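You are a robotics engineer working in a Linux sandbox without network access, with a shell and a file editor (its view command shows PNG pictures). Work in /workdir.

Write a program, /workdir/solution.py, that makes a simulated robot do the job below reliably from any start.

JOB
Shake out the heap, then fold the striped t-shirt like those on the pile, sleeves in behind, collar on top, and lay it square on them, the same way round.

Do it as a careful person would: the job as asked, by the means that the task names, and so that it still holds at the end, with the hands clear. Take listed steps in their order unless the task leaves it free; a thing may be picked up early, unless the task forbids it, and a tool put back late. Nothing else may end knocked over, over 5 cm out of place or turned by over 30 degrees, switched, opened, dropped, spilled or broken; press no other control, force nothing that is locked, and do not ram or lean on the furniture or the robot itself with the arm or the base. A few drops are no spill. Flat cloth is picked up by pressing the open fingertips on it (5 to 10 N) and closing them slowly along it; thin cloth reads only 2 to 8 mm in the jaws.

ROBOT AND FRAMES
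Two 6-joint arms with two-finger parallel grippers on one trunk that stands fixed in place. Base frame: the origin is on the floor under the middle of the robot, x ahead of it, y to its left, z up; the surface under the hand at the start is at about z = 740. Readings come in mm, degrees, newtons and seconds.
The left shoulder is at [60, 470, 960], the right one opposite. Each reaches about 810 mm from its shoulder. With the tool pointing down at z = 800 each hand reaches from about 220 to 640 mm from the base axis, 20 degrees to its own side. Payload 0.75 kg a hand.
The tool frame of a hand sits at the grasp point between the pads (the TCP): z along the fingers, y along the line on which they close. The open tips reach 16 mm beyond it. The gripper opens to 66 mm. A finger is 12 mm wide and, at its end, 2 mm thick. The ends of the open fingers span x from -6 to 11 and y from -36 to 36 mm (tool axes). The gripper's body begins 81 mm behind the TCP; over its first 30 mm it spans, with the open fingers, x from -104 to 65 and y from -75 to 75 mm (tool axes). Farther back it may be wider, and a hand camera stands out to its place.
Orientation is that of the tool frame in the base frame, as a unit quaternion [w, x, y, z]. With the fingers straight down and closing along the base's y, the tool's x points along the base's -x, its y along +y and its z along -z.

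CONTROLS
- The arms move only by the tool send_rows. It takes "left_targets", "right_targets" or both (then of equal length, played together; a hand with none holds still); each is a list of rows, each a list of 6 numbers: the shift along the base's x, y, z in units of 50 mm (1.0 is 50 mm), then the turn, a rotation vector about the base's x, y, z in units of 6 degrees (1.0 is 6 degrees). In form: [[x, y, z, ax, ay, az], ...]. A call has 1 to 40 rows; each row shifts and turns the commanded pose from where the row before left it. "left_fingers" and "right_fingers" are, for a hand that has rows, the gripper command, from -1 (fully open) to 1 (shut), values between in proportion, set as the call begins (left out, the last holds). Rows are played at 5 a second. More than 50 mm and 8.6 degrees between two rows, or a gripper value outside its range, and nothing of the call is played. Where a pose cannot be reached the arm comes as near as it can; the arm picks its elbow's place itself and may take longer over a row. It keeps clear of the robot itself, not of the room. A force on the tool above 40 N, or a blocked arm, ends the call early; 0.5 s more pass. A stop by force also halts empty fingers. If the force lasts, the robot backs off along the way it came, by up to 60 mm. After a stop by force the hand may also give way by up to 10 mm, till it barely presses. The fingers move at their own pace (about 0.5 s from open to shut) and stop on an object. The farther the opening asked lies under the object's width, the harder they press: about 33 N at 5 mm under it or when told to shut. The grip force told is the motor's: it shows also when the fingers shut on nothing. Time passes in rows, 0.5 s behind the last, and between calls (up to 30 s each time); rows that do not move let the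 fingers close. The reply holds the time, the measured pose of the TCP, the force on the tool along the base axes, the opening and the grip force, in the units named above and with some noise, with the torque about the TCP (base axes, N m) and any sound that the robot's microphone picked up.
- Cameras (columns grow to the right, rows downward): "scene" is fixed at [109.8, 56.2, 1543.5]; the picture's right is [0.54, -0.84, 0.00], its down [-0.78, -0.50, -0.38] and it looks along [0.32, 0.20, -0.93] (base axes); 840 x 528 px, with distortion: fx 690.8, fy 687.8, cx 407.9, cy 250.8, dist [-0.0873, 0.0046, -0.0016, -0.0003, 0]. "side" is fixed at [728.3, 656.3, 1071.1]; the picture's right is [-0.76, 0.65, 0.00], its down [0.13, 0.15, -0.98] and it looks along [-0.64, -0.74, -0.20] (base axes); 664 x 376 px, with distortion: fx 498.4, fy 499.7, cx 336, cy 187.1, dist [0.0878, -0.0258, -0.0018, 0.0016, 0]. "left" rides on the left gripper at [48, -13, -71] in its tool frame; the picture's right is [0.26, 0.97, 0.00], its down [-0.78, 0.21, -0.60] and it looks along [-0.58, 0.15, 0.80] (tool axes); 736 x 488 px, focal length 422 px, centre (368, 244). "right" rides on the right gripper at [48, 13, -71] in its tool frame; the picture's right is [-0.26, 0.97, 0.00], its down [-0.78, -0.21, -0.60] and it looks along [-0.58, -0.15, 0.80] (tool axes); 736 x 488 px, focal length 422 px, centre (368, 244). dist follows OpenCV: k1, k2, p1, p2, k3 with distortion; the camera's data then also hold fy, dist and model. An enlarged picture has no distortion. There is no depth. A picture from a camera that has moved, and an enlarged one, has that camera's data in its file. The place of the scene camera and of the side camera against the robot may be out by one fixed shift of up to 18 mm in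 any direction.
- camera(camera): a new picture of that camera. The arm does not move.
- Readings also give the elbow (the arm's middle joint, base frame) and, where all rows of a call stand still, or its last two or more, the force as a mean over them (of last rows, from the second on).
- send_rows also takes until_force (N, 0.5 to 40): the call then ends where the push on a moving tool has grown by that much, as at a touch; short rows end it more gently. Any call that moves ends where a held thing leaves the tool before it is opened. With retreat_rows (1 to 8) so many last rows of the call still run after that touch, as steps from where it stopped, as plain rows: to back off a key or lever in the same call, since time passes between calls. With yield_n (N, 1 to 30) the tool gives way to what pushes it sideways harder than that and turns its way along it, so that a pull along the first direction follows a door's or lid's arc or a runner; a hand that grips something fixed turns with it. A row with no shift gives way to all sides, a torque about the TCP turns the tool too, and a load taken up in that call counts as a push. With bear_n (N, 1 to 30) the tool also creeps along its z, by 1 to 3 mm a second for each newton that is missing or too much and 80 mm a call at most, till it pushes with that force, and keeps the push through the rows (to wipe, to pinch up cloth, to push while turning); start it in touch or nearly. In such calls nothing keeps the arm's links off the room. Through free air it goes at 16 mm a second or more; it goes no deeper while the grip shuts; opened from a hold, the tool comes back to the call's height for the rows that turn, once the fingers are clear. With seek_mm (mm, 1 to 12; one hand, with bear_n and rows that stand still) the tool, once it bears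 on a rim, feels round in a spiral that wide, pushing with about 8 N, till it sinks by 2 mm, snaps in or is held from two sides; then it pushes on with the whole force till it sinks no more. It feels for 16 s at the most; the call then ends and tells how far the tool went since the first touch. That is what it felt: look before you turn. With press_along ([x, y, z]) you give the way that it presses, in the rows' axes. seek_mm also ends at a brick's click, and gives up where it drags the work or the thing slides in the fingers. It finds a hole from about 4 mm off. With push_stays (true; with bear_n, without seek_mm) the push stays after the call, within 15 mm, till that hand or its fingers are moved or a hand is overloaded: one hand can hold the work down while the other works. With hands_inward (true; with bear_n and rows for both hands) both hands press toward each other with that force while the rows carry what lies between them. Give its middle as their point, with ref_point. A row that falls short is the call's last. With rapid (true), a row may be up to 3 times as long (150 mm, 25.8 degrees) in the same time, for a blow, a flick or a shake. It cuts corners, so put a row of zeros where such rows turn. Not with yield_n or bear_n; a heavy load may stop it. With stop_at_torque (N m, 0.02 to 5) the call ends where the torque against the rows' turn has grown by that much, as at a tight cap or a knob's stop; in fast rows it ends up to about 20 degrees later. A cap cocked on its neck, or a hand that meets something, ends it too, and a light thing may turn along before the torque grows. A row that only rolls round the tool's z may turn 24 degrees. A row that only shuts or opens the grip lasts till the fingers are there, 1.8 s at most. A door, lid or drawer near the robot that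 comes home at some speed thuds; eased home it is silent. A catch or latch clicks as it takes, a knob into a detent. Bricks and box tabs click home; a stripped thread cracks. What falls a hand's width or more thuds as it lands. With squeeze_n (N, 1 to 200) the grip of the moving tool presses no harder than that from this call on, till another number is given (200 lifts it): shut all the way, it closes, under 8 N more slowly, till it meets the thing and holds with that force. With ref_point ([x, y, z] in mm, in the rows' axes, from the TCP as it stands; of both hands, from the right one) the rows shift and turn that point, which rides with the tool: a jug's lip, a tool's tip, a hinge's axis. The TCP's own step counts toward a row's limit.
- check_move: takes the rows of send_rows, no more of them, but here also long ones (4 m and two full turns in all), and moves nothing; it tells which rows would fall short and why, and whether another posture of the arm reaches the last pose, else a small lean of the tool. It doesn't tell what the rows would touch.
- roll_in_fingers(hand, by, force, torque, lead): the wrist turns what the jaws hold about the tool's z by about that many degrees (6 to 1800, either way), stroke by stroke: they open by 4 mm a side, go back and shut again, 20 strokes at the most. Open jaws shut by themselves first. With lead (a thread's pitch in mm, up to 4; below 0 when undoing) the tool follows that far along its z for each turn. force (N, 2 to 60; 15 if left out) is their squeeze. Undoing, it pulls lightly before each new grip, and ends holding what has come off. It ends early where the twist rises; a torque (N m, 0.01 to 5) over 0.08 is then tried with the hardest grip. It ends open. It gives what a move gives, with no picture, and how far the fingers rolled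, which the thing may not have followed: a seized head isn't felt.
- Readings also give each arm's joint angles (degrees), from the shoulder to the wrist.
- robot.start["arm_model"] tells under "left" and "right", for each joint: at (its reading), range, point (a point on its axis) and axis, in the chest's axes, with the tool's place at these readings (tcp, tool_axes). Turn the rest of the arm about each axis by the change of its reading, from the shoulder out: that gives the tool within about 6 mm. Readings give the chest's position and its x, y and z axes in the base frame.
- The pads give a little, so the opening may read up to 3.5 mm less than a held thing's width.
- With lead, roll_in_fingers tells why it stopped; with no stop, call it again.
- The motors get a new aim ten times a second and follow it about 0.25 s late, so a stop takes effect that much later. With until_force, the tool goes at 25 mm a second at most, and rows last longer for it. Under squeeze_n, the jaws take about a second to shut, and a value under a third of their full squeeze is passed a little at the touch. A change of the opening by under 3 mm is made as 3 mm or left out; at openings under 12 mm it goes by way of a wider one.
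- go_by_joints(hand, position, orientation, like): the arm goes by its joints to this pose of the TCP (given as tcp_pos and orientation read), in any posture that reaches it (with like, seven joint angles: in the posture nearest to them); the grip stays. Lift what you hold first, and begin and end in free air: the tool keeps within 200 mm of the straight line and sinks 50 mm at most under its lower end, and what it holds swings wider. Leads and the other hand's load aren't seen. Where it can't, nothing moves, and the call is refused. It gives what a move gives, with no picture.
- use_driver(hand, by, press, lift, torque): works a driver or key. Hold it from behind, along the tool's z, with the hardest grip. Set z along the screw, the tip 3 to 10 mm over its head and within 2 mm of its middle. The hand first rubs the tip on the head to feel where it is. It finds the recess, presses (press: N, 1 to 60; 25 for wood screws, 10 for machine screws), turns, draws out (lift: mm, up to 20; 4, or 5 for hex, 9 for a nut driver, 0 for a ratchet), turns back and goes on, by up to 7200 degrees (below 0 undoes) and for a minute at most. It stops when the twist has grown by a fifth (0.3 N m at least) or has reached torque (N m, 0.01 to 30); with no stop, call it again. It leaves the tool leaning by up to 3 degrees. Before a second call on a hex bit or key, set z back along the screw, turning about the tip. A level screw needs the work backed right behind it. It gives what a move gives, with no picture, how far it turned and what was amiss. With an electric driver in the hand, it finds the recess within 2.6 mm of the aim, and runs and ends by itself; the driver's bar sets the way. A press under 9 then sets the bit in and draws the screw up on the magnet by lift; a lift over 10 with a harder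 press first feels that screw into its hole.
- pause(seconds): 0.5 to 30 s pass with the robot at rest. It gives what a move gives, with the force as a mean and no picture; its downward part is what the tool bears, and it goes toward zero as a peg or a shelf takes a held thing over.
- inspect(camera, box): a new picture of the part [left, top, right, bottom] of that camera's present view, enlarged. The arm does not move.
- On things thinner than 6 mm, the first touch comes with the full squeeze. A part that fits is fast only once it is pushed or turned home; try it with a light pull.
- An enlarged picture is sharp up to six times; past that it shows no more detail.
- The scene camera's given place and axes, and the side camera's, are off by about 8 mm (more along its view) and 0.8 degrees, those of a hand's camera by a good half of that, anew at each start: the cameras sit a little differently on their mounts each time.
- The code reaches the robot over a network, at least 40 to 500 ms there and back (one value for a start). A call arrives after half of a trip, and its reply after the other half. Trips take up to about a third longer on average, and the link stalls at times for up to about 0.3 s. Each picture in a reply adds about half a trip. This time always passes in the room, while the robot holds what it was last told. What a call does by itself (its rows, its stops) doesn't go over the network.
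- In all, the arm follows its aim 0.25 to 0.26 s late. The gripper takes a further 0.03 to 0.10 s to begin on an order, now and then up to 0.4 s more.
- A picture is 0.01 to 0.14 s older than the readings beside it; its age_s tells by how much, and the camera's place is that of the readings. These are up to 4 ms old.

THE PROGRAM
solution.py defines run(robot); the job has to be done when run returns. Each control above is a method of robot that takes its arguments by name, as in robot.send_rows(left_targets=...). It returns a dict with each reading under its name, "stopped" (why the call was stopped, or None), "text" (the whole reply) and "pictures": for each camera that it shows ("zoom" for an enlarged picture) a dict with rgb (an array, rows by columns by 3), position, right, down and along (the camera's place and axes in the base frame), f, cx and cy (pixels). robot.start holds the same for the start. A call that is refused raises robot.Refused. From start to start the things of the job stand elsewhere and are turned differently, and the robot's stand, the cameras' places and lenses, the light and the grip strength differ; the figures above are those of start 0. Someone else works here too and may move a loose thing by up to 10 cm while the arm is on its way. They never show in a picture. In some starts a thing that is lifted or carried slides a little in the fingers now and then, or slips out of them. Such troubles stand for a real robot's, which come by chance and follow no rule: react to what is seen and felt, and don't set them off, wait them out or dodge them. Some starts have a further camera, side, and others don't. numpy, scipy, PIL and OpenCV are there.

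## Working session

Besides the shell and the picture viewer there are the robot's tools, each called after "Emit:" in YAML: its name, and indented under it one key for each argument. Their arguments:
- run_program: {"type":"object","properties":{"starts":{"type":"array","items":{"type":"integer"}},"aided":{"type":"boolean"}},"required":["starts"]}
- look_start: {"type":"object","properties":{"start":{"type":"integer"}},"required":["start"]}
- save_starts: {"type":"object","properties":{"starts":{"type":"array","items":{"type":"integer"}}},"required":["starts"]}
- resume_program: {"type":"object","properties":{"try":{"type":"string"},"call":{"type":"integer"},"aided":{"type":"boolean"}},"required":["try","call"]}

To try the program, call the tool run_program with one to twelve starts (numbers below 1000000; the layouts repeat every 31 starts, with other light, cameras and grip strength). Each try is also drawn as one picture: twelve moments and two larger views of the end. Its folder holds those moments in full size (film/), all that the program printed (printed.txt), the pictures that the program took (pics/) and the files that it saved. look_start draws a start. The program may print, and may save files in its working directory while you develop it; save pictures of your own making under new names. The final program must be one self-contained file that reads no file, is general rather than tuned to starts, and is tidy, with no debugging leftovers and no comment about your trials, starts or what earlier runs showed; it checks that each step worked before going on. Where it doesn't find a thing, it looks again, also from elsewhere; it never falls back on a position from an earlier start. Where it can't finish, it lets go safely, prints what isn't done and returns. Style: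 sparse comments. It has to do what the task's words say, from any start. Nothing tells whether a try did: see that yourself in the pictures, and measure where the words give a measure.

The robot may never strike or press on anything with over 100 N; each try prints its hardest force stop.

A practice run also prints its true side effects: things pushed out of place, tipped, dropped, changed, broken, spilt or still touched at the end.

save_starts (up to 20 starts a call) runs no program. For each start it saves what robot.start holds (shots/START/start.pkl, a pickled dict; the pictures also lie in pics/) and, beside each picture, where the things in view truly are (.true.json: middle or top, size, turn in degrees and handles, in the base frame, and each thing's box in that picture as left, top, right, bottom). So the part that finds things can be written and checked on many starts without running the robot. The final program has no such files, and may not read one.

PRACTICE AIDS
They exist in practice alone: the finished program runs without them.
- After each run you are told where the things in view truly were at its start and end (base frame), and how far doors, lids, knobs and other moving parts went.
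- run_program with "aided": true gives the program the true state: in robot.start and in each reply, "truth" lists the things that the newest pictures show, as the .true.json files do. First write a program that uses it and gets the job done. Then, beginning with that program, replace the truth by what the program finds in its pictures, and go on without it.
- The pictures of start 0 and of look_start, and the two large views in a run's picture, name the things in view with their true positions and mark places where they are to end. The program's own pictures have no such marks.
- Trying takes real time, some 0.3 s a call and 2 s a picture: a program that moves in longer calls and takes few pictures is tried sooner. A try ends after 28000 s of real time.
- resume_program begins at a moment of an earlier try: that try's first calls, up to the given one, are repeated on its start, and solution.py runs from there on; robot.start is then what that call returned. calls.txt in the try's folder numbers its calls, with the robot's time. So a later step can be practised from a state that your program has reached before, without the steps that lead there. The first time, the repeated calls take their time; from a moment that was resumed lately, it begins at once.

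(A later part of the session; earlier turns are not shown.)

View /workdir/view/a.jpg

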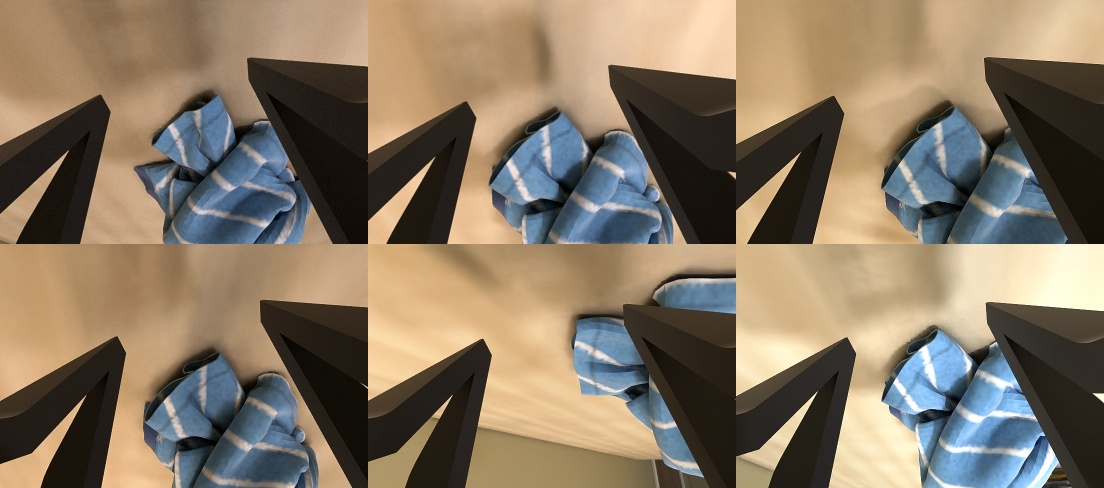

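```bash
cd /workdir && cat dev/core.py && cat dev/vision.py
```

```text
"""Shake out the striped t-shirt, fold it and lay it on the pile.

Lengths are mm and angles degrees, in the base frame. A pose is that of the fingertips.
"""
import time  #D
import cv2
import numpy as np
from scipy.optimize import least_squares, minimize
from scipy.spatial.transform import Rotation

TABLE = 740.0
HANDS = ("left", "right")
SIDE = {"left": 1.0, "right": -1.0}
UP = np.array([0.0, 0.0, 1.0])
TIP = 16.0
JAW = 66.0
PILE = (229.0, 189.0)
GRIPPER_BODY = np.array([[x, y * k, z] for x, y in ((65, 15), (20, 75), (-20, 75), (-104, 10))
                         for k in (-1, 1) for z in (-97, -127)], float)
np.set_printoptions(suppress=True, precision=0, linewidth=200)  #D
LOG = open("log.txt", "w")  #D
def log(*a): print(*a, file=LOG, flush=True)  #D
def truth(reply, name): return next((t for t in reply.get("truth") or [] if name in t["name"]), None)  #D


class Trouble(Exception):
    """A step did not work."""


def unit(v):
    return np.asarray(v, float) / (np.linalg.norm(v) + 1e-12)


def heading(v):
    return float(np.degrees(np.arctan2(v[1], v[0])))


def way(angle):
    return np.array([np.cos(np.radians(angle)), np.sin(np.radians(angle)), 0.0])


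def wrap(angle, span=360.0):
    return (angle + span / 2) % span - span / 2


def turned(rotvec):
    return cv2.Rodrigues(np.asarray(rotvec, float))[0]


def turn_between(start, end):
    return Rotation.from_matrix(end @ start.T).as_rotvec()


class Frame:
    """A place and a heading on a level surface; call it with (ahead, left, up)."""

    def __init__(self, origin, angle, z=TABLE):
        self.origin = np.array([origin[0], origin[1], z], float)
        self.angle = float(angle)
        self.ahead, self.left = way(angle), way(angle + 90)

    def __call__(self, ahead=0.0, left=0.0, up=0.0):
        return self.origin + self.ahead * ahead + self.left * left + UP * up

    def local(self, points):
        return (np.asarray(points)[..., :2] - self.origin[:2]) @ np.array([self.ahead[:2], self.left[:2]]).T

    def __repr__(self): return f"({self.origin[0]:.0f},{self.origin[1]:.0f} @{self.angle:.1f})"  #D


def leaned(rot, lean, toward):
    return turned(way(toward - 90) * np.radians(lean)) @ rot


def tool(yaw=0.0, lean=0.0, toward=None):
    """The tool pointing down, turned by yaw, its tip leaning toward a heading (by default the yaw)."""
    return leaned(turned(UP * np.radians(yaw)) @ np.diag([-1.0, 1.0, -1.0]), lean, yaw if toward is None else toward)


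def shoulder(hand):
    return np.array([60.0, 470.0 * SIDE[hand], 960.0])


def margin(hand, tip, rot):
    """About how far a pose lies inside the arm's reach."""
    upper_arm, forearm, wrist_to_tip = 305.9, 300.0, 215.7
    wrist = tip - rot[:, 2] * wrist_to_tip - shoulder(hand)
    out, dist = np.hypot(wrist[0], wrist[1]), np.linalg.norm(wrist)
    if dist > 604:
        return 604 - dist
    cosine = (upper_arm ** 2 + dist ** 2 - forearm ** 2) / (2 * upper_arm * dist)
    tilt = np.arctan2(out, wrist[2]) - np.arccos(np.clip(cosine, -1, 1))
    elbow = upper_arm * (np.sin(tilt) * unit([wrist[0], wrist[1], 0]) + np.cos(tilt) * UP)
    bend = np.degrees(np.arccos(np.clip(unit(wrist - elbow) @ rot[:, 2], -1, 1)))
    return min(604 - dist, (81.3 - np.degrees(tilt)) * 2, (126 - bend) * 3, out - 70)


def within_reach(hand, tip, rot, need=12.0):
    """The orientation, tipped away from the shoulder as far as reaching the point needs."""
    away = unit(tip - shoulder(hand))
    axis = unit(np.cross(rot[:, 2], away))
    most = np.arccos(np.clip(rot[:, 2] @ away, -1, 1))
    tries = (turned(axis * angle) @ rot for angle in np.arange(0, most, 0.015))
    return next((r for r in tries if margin(hand, tip, r) >= need), turned(axis * most) @ rot)


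def base_gap(tip, rot):
    """How far the gripper's body stays from the robot's own base plate."""
    body = tip + GRIPPER_BODY @ rot.T
    return np.maximum(body[:, 0] - 184, body[:, 2] - 847).min()


def level_grip(hand, tip, yaw, lean=0.0, slack=30):
    """The (yaw, lean) nearest to the wanted ones that reaches the point with both fingertips level."""
    pressed, need = tip - UP * 7, np.interp(tip[0], [280, 450], [12, 22])

    def cost(option):
        rot = tool(*option)
        lack = max(0.0, need - margin(hand, tip, rot)) + max(0.0, -base_gap(pressed, rot))
        return abs(option[0] - yaw) * 1.2 + abs(option[1] - lean) + 30 * lack

    return min(((yaw + off, tilt) for off in range(-slack, slack + 1, 5) for tilt in range(-32, 33, 2)), key=cost)


class Arms:
    def __init__(self, robot):
        self.robot = robot
        self.last = robot.start
        self.aim = {h: self.pose(h) for h in HANDS}
        self.t0 = time.time()  #D

    def pose(self, hand):
        w, x, y, z = self.last[hand + "_orientation"]
        rot = Rotation.from_quat([x, y, z, w]).as_matrix()
        return np.array(self.last[hand + "_tcp_pos"], float) + rot[:, 2] * TIP, rot

    def width(self, hand):
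        return self.last[hand + "_gripper_width"]

    def _between(self, start, end, step, turn):
        """Reachable poses on the straight way between two sets of poses."""
        spin = {h: turn_between(start[h][1], end[h][1]) for h in end}
        count = max(max(np.linalg.norm(end[h][0] - start[h][0]) / step, np.degrees(np.linalg.norm(spin[h])) / turn)
                    for h in end)
        count = max(1, int(np.ceil(count - 1e-6)))
        for k in range(1, count + 1):
            yield {h: (start[h][0] + (end[h][0] - start[h][0]) * k / count, turned(spin[h] * k / count) @ start[h][1])
                   for h in end}

    def path(self, points, step=44.0, opening=None, rapid=False):
        """Go through the points, each a dict of hand: (tip, orientation); a point may carry its own step."""
        hands = [h for h in HANDS if any(h in p for p in points)]
        turn = 24.0 if rapid else 8.0
        rows = {h: [] for h in hands}
        wanted = {h: self.aim[h] for h in hands}
        for point in points:
            goal = {h: point.get(h, wanted[h]) for h in hands}
            pace = point.get("step", step)
            for poses in self._between(wanted, goal, pace, turn):
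                poses = {h: (tip, within_reach(h, tip, rot)) for h, (tip, rot) in poses.items()}
                for row in list(self._between(dict(self.aim), poses, pace, turn)):
                    for h, (tip, rot) in row.items():
                        shift = tip - rot[:, 2] * TIP - self.aim[h][0] + self.aim[h][1][:, 2] * TIP
                        rows[h].append([*shift / 50, *np.degrees(turn_between(self.aim[h][1], rot)) / 6])
                        self.aim[h] = (tip, rot)
            wanted = goal
        extra = {"rapid": True} if rapid else {}
        if opening is not None:
            extra.update({h + "_fingers": 1 - 2 * opening / JAW for h in hands})
        for first in range(0, len(rows[hands[0]]), 40):
            self._send({h: rows[h][first:first + 40] for h in hands}, **extra)

    def move(self, poses, **how):
        self.path([poses], **how)

    def _send(self, rows, **extra):
        self.last = self.robot.send_rows(**{h + "_targets": r for h, r in rows.items()}, **extra)
        if self.last["stopped"] or "out of reach" in self.last["text"]:
            self.say("!!")  #D
            for h in rows:
                self.aim[h] = self.pose(h)
            raise Trouble(f"a move was cut short ({self.last['stopped'] or 'out of reach'})")

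    def fingers(self, hands, opening):
        self._send({h: [[0] * 6] for h in hands}, **{h + "_fingers": 1 - 2 * opening / JAW for h in hands})

    def wait(self, hands, rows):
        self._send({h: [[0] * 6] * rows for h in hands})

    def shifted(self, hands, by):
        return {h: (self.aim[h][0] + by, self.aim[h][1]) for h in hands}

    def say(self, tag=""):  #D
        r = self.last  #D
        log(f"{tag} t={r['t']} real={time.time()-self.t0:.0f}", *[f"{h[0]}:{self.pose(h)[0]} e{self.pose(h)[0]-self.aim[h][0]} F{np.array(r[h+'_ft_force'])} w{r[h+'_gripper_width']}" for h in HANDS])  #D
        extra = [l[:170] for l in r['text'].split('\n') if not l.startswith(('t:', 'left_', 'right_', 'chest', 'left joints', 'right joints', 'stops so'))]  #D
        if extra: log('   ', extra)  #D
        s = truth(r, 'striped')  #D
        if s: log('    hem', *np.array(s['own_corners'][:2]), 'slv', *np.array(s['own_corners'][2:]), 'neck', np.array(s['neck']), s['lies_open'], s['top_z'])  #D


GRID = 2.0
SPOTS = np.dstack(np.meshgrid(np.arange(176, 780, GRID), np.arange(-620, 840, GRID), indexing="ij"))


def project(picture, points):
    """The pixels of points, and whether the picture shows them."""
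    offset = points - picture["position"]
    depth = offset @ picture["along"]
    x, y = (offset @ picture[axis] / np.maximum(depth, 1.0) for axis in ("right", "down"))
    k1, k2, p1, p2, k3 = picture.get("dist", np.zeros(5))
    r2 = x * x + y * y
    radial = 1 + r2 * (k1 + r2 * (k2 + r2 * k3))
    u = (x * radial + 2 * p1 * x * y + p2 * (r2 + 2 * x * x)) * picture["f"] + picture["cx"]
    v = (y * radial + 2 * p2 * x * y + p1 * (r2 + 2 * y * y)) * picture.get("fy", picture["f"]) + picture["cy"]
    rows, columns = picture["rgb"].shape[:2]
    return u, v, (depth > 1) & (r2 < 1.5) & (u > 1) & (u < columns - 2) & (v > 1) & (v < rows - 2)


def tints(rgb):
    """Log green-to-red, blue-to-red and brightness, relative to the table's wood."""
    level = np.log(cv2.GaussianBlur(rgb.astype(np.float32), (0, 0), 0.8) + 4)
    tint = np.dstack([level[..., 1] - level[..., 0], level[..., 2] - level[..., 0], level.mean(axis=2)])
    some = tint[::4, ::4].reshape(-1, 3)
    warm = some[(some[:, 0] > -0.5) & (some[:, 0] < 0) & (some[:, 1] < some[:, 0] - 0.07) & (some[:, 2] > 4.2)]
    if len(warm) < 200:
        raise Trouble("the table does not show in the picture")
    return tint - np.median(warm[warm[:, 2] >= np.median(warm[:, 2])], axis=0)


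def morph(mask, operation, size):
    disc = cv2.getStructuringElement(cv2.MORPH_ELLIPSE, (int(size / GRID) | 1,) * 2)
    return cv2.morphologyEx(mask.astype(np.uint8), operation, disc) > 0


def blobs(mask, least):
    """The connected parts of a mask with at least this area, largest first."""
    _, labels, stats, _ = cv2.connectedComponentsWithStats(mask.astype(np.uint8))
    order = 1 + np.argsort(-stats[1:, cv2.CC_STAT_AREA])
    return [labels == k for k in order if stats[k, cv2.CC_STAT_AREA] * GRID ** 2 >= least]


def extreme(points, direction, band=5.0):
    """The middle of the points that lie farthest along a direction."""
    reach = points @ unit(direction[:2])
    return on_table(points[reach > reach.max() - band].mean(axis=0))


def on_table(point):
    return np.array([point[0], point[1], TABLE], float)


class View:
    """A picture laid onto a level plane, with a mask for each kind of thing."""

    def __init__(self, picture, z, shift=(0.0, 0.0)):
        u, v, self.inside = project(picture, np.dstack([SPOTS - shift, np.full(SPOTS.shape[:2], z)]))
        tint = cv2.remap(tints(picture["rgb"]), u.astype(np.float32), v.astype(np.float32), cv2.INTER_LINEAR)
        green, blue, self.light = np.moveaxis(tint, 2, 0)
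        cloth = self.inside & (green > 0.15) & ((blue > 0.55) & (self.light > -1.0) | (blue > 0.78) & (self.light > -2.2))
        self.shirt = morph(morph(morph(cloth, cv2.MORPH_OPEN, 4), cv2.MORPH_CLOSE, 20), cv2.MORPH_OPEN, 6)
        self.red = self.inside & (green < -0.33) & (self.light > -1.8)
        self.green = self.inside & (green > 0.25) & (blue < green * 0.9) & (self.light > -1.8)
        self.known = self.inside & (self.shirt | self.red | self.green | (self.light > -1.0))
        self.tint = tint  #D

    def largest(self, mask, name, least=6000):
        found = blobs(mask, least)
        if not found:
            raise Trouble(f"the {name} is not in sight")
        return found[0]

    def shows(self, point):
        """Whether the surroundings of a point can be seen."""
        near = np.linalg.norm(SPOTS - point[:2], axis=2) < 6
        return near.any() and self.known[near].all()


def far_ends(points):
    """The two points that lie farthest apart, by the hand on whose side they are."""
    hull = cv2.convexHull(points.astype(np.float32))[:, 0]
    gaps = np.linalg.norm(hull[:, None] - hull, axis=2)
    right, left = sorted(hull[list(np.unravel_index(gaps.argmax(), gaps.shape))], key=lambda p: p[1])
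    return {"left": on_table(left), "right": on_table(right)}


def edges(points, frame, stations):
    """The (left, right) edges of an outline at distances along a frame; NaN where it has none."""
    ahead, left = frame.local(points).T
    cuts = [left[abs(ahead - station) < 4] for station in stations]
    return np.array([(cut.max() + 1, cut.min() - 1) if len(cut) else (np.nan, np.nan) for cut in cuts])


def fit_top(view, mask):
    """The frame of the pile's rectangular top, of which a part may be hidden."""
    rim = view.known & morph(mask, cv2.MORPH_GRADIENT, 14)
    points, sign = SPOTS[rim], np.where(mask[rim], 1.0, -1.0)
    half = np.array(PILE) / 2 - (3, 1)

    def misfit(pose):
        return -sign @ np.tanh((half - abs(Frame(pose, pose[2]).local(points))).min(axis=1) / 3)

    guesses = []
    for angle in range(-44, 45, 4):
        axes = Frame((0, 0), angle)
        low, high = np.percentile(axes.local(points[sign > 0]), [1, 99], axis=0)
        guesses += [(*axes(ahead, left)[:2], angle) for ahead in (low[0] + half[0], high[0] - half[0])
                    for left in (low[1] + half[1], high[1] - half[1])]
    simplex = min(guesses, key=misfit) + np.vstack([np.zeros(3), np.diag([5.0, 5.0, 3.0])])
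    pose = minimize(misfit, simplex[0], method="Nelder-Mead", options={"initial_simplex": simplex, "xatol": 0.2}).x
    return Frame(pose, pose[2])
```

```bash
cd /workdir && cat dev/task.py && cat dev/var.py
```

```text
PARK = {h: (np.array([330.0, 560.0 * SIDE[h], 1080.0]), tool()) for h in HANDS}
PILE_TOP = 811.0
BOARD_SIDE = 113.5
SHIRT_LENGTH = 423.0
HOLDS = 1.3
V = dict(v0=85, v1=82, w=54, opening=66, depth=7, lean=28)  #D


def pair(frame, ahead, apart, up, yaw, lean, toward):
    """Mirrored poses of both hands about a frame's middle line; yaw and toward count inward."""
    return {h: (frame(ahead, apart * SIDE[h], up), tool(frame.angle - yaw * SIDE[h], lean, frame.angle - toward * SIDE[h]))
            for h in HANDS}


def reaches(hand, point, grip):
    return margin(hand, point, tool(*grip)) >= 10 and base_gap(point - UP * 7, tool(*grip)) > -3


class Job:
    def __init__(self, robot):
        self.robot, self.arms = robot, Arms(robot)
        self.shift = np.zeros(2)
        self.pile_home = None

    def picture(self, camera):
        reply = self.robot.camera(camera=camera)
        self.arms.last = dict(self.arms.last, truth=reply.get("truth"))  #D
        return reply["pictures"][camera]

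    def look(self, z=TABLE + 6):
        self.arms.move(PARK)
        return View(self.picture("scene"), z, self.shift)

    def look_closely(self, spots):
        """Find outermost points of the cloth with the hands' cameras; spots maps hand to (point, outward, yaw)."""
        poses = {}
        for h, (point, _, yaw) in spots.items():
            rot = within_reach(h, point + UP * 50, tool(yaw), need=35)
            poses[h] = (point - rot @ (-22, 0, 50), rot)
        self.arms.path([{h: (tip + UP * 100, rot) for h, (tip, rot) in poses.items()}, poses], opening=JAW)
        found = {}
        for h, (point, outward, _) in spots.items():
            view = View(self.picture(h), TABLE + 4)
            near = view.shirt & (np.linalg.norm(SPOTS - point[:2], axis=2) < 75)
            found[h] = extreme(SPOTS[view.largest(near, "shirt", 300)], outward)
            log('  peek', h, point, found[h] - point, view.shows(found[h] + unit(outward) * 12))  #D
        errors = np.array([found[h] - spots[h][0] for h in spots])[:, :2]
        if np.linalg.norm(errors, axis=1).max() > 55 or np.linalg.norm(errors[0] - errors[-1]) > 35:
            raise Trouble("the shirt is not where it was seen")
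        self.shift = self.shift + errors.mean(axis=0)
        return found

    def pinch(self, grips, opening=40.0, depth=7.0, hover=130.0):
        """Pinch up the cloth; grips maps hand to (point, (yaw, lean))."""
        def at(up):
            return {h: (grips[h][0] + UP * up, tool(*grips[h][1])) for h in empty}

        empty = list(grips)
        log('  grips', grips)  #D
        for attempt in range(3):
            self.arms.path([at(hover), at(11), dict(at(-depth - 2 * attempt), step=10)],
                           opening=min(JAW, opening + 13 * attempt))
            self.arms.say('press')  #D
            self.arms.fingers(empty, 0)
            self.arms.say('shut')  #D
            empty, hover = [h for h in empty if self.arms.width(h) < HOLDS], 30
            if not empty:
                return
        raise Trouble("the fingers did not catch the cloth")

    def check_hold(self):
        if min(self.arms.width(h) for h in HANDS) < HOLDS / 2:
            raise Trouble("the cloth slipped from the fingers")

    def release(self, hands, opening):
        self.arms.fingers(hands, opening)
        self.arms.move(self.arms.shifted(hands, UP * 110))

    def shake(self, top, depth, times):
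        top = {h: (tip, within_reach(h, tip, rot)) for h, (tip, rot) in top.items()}
        low = {h: (tip - UP * depth, rot) for h, (tip, rot) in top.items()}
        self.arms.path([low, low, top, top] * times, step=148, rapid=True)
        self.check_hold()

    def free_band(self, view):
        """The right and left limits of the free table between the shorts and the pile."""
        shorts = [SPOTS[part][:, 1].max() for part in blobs(view.green, 600)]
        pile = [SPOTS[part][:, 1].min() for part in blobs(view.red & (SPOTS[..., 1] > 0), 600)]
        return max([y for y in shorts if y < 0], default=-400.0), min(pile, default=400.0)

    def find_pile(self, covered=False):
        """The frame of the pile's top, seen by the scene camera or else by the left hand's."""
        z = PILE_TOP + (22 if covered else -5)
        view = self.look(z)
        for y in (600.0, 700.0, 480.0, None):
            tops = blobs(view.shirt if covered else view.red, 0.4 * PILE[0] * PILE[1])
            if tops:
                top = fit_top(view, tops[0])
                t = truth(self.arms.last, 'red t'); log('  pile', y, top, t and (t['centre'], t['yaw'] + 90))  #D
                return Frame(top.origin, top.angle, PILE_TOP)
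            if y is not None:
                self.arms.move({"left": (np.array([350.0, y, 1080.0]), tool(-90))}, opening=JAW)
                view = View(self.picture("left"), z)
        raise Trouble("the pile is not in sight")

    def push_board(self, start, travel, turn, drift, lean):
        """One push of two fingertips on the board's side, which moves it left, round and ahead by so much."""
        side = -np.sign(travel)

        def board(part):
            middle = Frame(start.origin, start.angle + turn * part / 2)
            return Frame(middle(drift * part, travel * part), start.angle + turn * part)

        def at(part, gap=0.0, up=0.0):
            frame = board(part)
            return {"left": (frame(offset, side * (BOARD_SIDE + gap), up - 2), tool(frame.angle - 90 * side, lean))}

        offset = np.clip((105.0 ** 2 * np.radians(turn) + side * BOARD_SIDE * drift) / travel, -80, 80)
        offset += max(0.0, 270 - min(at(part, gap)["left"][0][0] for part in (0, 1) for gap in (0, 40)))
        log('  push', start, 'travel %.0f turn %.0f drift %.0f offset %.0f' % (travel, turn, drift, offset), '->', board(1))  #D
        self.arms.move({"left": (at(0, 40, 200)["left"][0], tool())}, opening=JAW)
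        self.arms.path([at(0, 40, 140), at(0, 40, 20), dict(at(0, 40), step=10)])
        self.arms.path([at(part) for part in np.linspace(0, 1, 5)] + [at(1, -4)], step=18)
        self.arms.say('pushed')  #D
        self.arms.path([at(1, 25, 10), at(1, 40, 150)])
        return board(1)

    def move_pile(self, goal, slack, covered=False, pile=None):
        """Slide the pile on its board to within slack (mm, degrees) of a frame; returns where it stands."""
        for _ in range(6):
            pile = pile or self.find_pile(covered)
            turn = wrap(goal.angle - pile.angle)
            drift, travel = Frame(pile.origin, pile.angle + turn / 2).local(goal.origin)
            if abs(goal.origin[1] - pile.origin[1]) < slack[0] and abs(turn) < slack[1]:
                return pile
            needed = 2.8 * abs(turn)
            if abs(turn) > 8 and abs(travel) > needed + 40:
                if abs(pile.angle) > abs(goal.angle):
                    drift, travel = 0.0, np.sign(travel) * needed
                else:
                    via = Frame(goal.origin, goal.angle - turn / 2)(0, -np.sign(travel) * needed)
                    turn, (drift, travel) = 0.0, pile.local(via)
            elif abs(travel) < needed * 0.6:
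                turn, travel = turn / 2, needed / 2
            self.push_board(pile, travel, turn, np.clip(drift, -0.33 * abs(travel), 0.33 * abs(travel)), 8 if covered else 3)
            pile = None
        raise Trouble("the pile's board does not go where it is pushed")

    def make_room(self):
        if self.free_band(self.look(PILE_TOP - 5))[1] < 245:
            pile = self.find_pile()
            self.pile_home = self.pile_home or pile
            self.move_pile(Frame((pile.origin[0], 385), 0), (25, 20), pile=pile)

    def sleeve_ends(self):
        view = self.look(TABLE + 10)
        points = SPOTS[view.largest(view.shirt, "heap")]
        ends = far_ends(points)
        inward = {h: unit(on_table(points.mean(axis=0)) - ends[h]) for h in HANDS}
        self.arms.say('heap'); log('  ends', ends, self.free_band(view))  #D
        return ends, inward, self.free_band(view)

    def shake_out(self):
        """Lift the heap by its sleeves, shake it and lay it down with the hem near."""
        ends, inward, (right, left) = self.sleeve_ends()

        def grip(hand, end):
            point = ends[end] + inward[end] * 26
            yaw = heading(point - shoulder(hand)) if hand != end else heading(inward[end])
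            return point, level_grip(hand, point, yaw, 20, 60)

        if not reaches("right", *grip("right", "right")):
            spot = {"left": (ends["right"], -inward["right"], -45.0)}
            ends["right"] = self.look_closely(spot)["left"]
            point = ends["right"] + inward["right"] * 26
            self.pinch({"left": (point, level_grip("left", point, heading(inward["right"]) - 180, 0, 40))})
            pull = unit(on_table((430, -20)) - point) * 85
            self.arms.path([self.arms.shifted(["left"], UP * 30), self.arms.shifted(["left"], UP * 22 + pull)], step=25)
            self.release(["left"], 50)
            ends, inward, (right, left) = self.sleeve_ends()
        ends = self.look_closely({h: (ends[h], -inward[h], grip(h, h)[1][0]) for h in HANDS})
        self.pinch({h: grip(h, h) for h in HANDS}, hover=55)
        lane = Frame((0, np.clip(0, right + 200, left - 290)), 0, 0)

        def hang(x, z, lean=25):
            return pair(lane, x, 205, z, 90, lean, 60)

        self.arms.path([self.arms.shifted(HANDS, UP * 100), hang(430, 1190)])
        self.shake(hang(430, 1190), 140, 2)
        self.arms.path([hang(262, 1070), hang(262, 1010), hang(520, 772, 10)])
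        self.arms.say('laid')  #D
        self.check_hold()
        self.release(HANDS, 50)

    def spread(self):
        """Lift the shirt by its hem, so that the collar falls free, and lay it out flat with the collar away."""
        view = self.look()
        points = SPOTS[view.largest(view.shirt, "shirt")]
        outward = {h: np.array([-1.0, SIDE[h], 0.0]) for h in HANDS}
        corners = {h: extreme(points, outward[h]) for h in HANDS}
        self.arms.say('first'); log('  corners', corners, len(points) * GRID ** 2, self.free_band(view))  #D
        if not 265 < np.linalg.norm(corners["left"] - corners["right"]) < 345:
            raise Trouble("the hem does not lie open")
        corners = self.look_closely({h: (corners[h], outward[h], 0.0) for h in HANDS})
        hem = Frame(corners["left"], heading(corners["left"] - corners["right"]) - 90)
        spots = {h: corners[h] + hem.ahead * 18 - hem.left * SIDE[h] * 30 for h in HANDS}
        self.pinch({h: (spots[h], level_grip(h, spots[h], hem.angle)) for h in HANDS}, hover=55)
        lane = Frame((0, np.clip(self.free_band(view)[0] + 165, -5, 15)), 0, 0)

        def hang(x, z, lean=30):
            return pair(lane, x, 132, z, 15, lean, 30)

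        self.arms.path([self.arms.shifted(HANDS, np.array([30.0, 0.0, 70.0])), hang(330, 900, 15), hang(450, 1260)])
        self.shake(hang(450, 1260), 100, 1)
        self.arms.path([hang(640, 1230), hang(640, 1160), hang(285, 800, 10), hang(240, 762, 0)])
        self.arms.say('laid')  #D
        self.check_hold()
        self.release(HANDS, 35)

    def outline(self):
        """The shirt's frame, at the collar's end of its middle line, and its outline."""
        view = self.look()
        points = SPOTS[view.largest(view.shirt, "shirt")]
        hem, end = np.percentile(points[:, 0], [1.5, 99.9]) + (-6, 2)
        stations = np.arange(hem + 30, end - 25, 8)
        sides = edges(points, Frame((0, 0), 0), stations)
        seen = [view.shows(np.array([x, left + 12])) and view.shows(np.array([x, right - 12]))
                for x, (left, right) in zip(stations, sides)]
        if sum(seen) < 12:
            raise Trouble("the shirt's sides are not in sight")
        line = np.polyfit(stations[seen], sides[seen].mean(axis=1), 1)
        last = stations[seen].max()
        if not all(view.shows(np.array([end + 12, np.polyval(line, last) + y])) for y in (-60, 60)):
            end = max(end, hem + SHIRT_LENGTH)
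        frame = Frame((end, np.polyval(line, (last + end) / 2)), np.degrees(np.arctan(line[0])))
        log('  outline', frame, 'hem', hem, 'last', last, edges(points, frame, [-390, -300, -205, -120, -50]).T.tolist())  #D
        return frame, end - hem, points

    def fold_side(self, shirt, hand):
        """Lift one side along the line of its fold and lower it so that the edge and sleeve slide in beneath."""
        side, other = SIDE[hand], HANDS[hand == "left"]
        spots = {hand: shirt(-41, V['v1'] * side), other: shirt(max(-381, 258 - shirt.origin[0]), V['v0'] * side)}
        grips = {h: level_grip(h, spots[h], shirt.angle) for h in HANDS}
        self.pinch({h: (spots[h], grips[h]) for h in HANDS}, opening=34)
        lifted = {h: tool(*grips[h]) for h in HANDS}
        lowered = {h: leaned(tool(grips[h][0], min(grips[h][1], 0)), 22, shirt.angle - 90 * side) for h in HANDS}
        course = ((60, 70, lifted), (145, 140, lifted), (125, 105, lowered), (55, 42, lowered), (8, 18, lowered))
        self.arms.path([{h: (spots[h] - shirt.left * side * inward + UP * up, rots[h]) for h in HANDS}
                        for inward, up, rots in course], step=30)
        self.arms.say('under')  #D
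        self.check_hold()
        self.release(HANDS, 22)

    def fold_sides(self):
        shirt, length, points = self.outline()
        self.arms.say('second')  #D
        for hand in HANDS:
            self.fold_side(shirt, hand)
            self.arms.move(PARK)

    def stack(self):
        """Bring the pile within both hands' reach, and double the strip over as it is laid on the pile."""
        shirt, length, points = self.outline()
        self.arms.say('strip')  #D
        pile = self.find_pile()
        self.pile_home = self.pile_home or pile
        beside = points[points[:, 0] < 490, 1].max() + 122
        pile = self.move_pile(Frame((min(pile.origin[0], 350), beside), 0), (12, 9), pile=pile)
        shirt, length, points = self.outline()
        middle = Frame(shirt(-208, edges(points, shirt, [-228, -208, -188]).mean()), shirt.angle)
        apart = V['w']
        self.pinch({"left": (middle(0, apart), (middle.angle + 90, -5)),
                    "right": (middle(0, -apart), (middle.angle - 90, -V['lean']))}, opening=V['opening'], depth=V['depth'])
        less = (V['opening'] - 40) / 2.5

        def hang(frame, ahead, up, lean=30):
            return pair(frame, ahead, apart + 2, up, -80, lean, 80)

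        self.arms.path([hang(middle, 40, 90, 14), hang(middle, 40, 310)], step=35)
        self.arms.say('up')  #D
        self.check_hold()
        self.arms.path([hang(pile, *spot) for spot in ((120, 240), (118, 205 - less), (5, 85), (-87 + less, 22))], step=35)
        self.arms.say('placed'); self.picture('scene')  #D
        self.check_hold()
        self.release(HANDS, 26)
        self.pile = pile

    def put_pile_back(self):
        self.look(); self.arms.say('bundle')  #D
        try: self.picture('side')  #D
        except self.robot.Refused: pass  #D
        self.move_pile(self.pile_home, (18, 10), covered=True, pile=self.pile)
        self.arms.move(PARK)
        self.arms.say('end')  #D


def run(robot):
    job = Job(robot)
    t = truth(robot.start, 'striped')  #D
    if t: lay = int(np.linalg.norm(HEAPS - t['centre'][:2], axis=1).argmin()); V.update(BY.get(lay, {})); log('variant', lay, V)  #D
    try:  #D
        job.make_room()
        job.shake_out()
        job.spread()
        job.fold_sides()
        job.stack()
        job.put_pile_back()
    except Exception:  #D
        import traceback; log(traceback.format_exc()); print('EXC', traceback.format_exc().split('\n')[-2])  #D
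HEAPS = np.array([[434, 156], [457, -31], [472, 54], [446, -142], [432, 158], [445, -12], [483, -6], [498, -81], [454, 79], [412, 65], [376, 78], [429, 143], [440, -25], [441, 90], [441, 166], [468, 139], [444, 115], [416, -12], [482, 136], [460, 116], [371, 9], [421, -4], [437, 51], [480, 105], [503, -156], [442, -118], [454, 227], [453, 12], [456, -15], [475, -154], [431, 184]])  #D
BY = {11: dict(depth=12), 26: dict(depth=12), 8: dict(depth=12), 21: dict(opening=54), 28: dict(opening=54), 13: dict(opening=54, depth=12), 20: dict(opening=54, depth=12)}  #D
```

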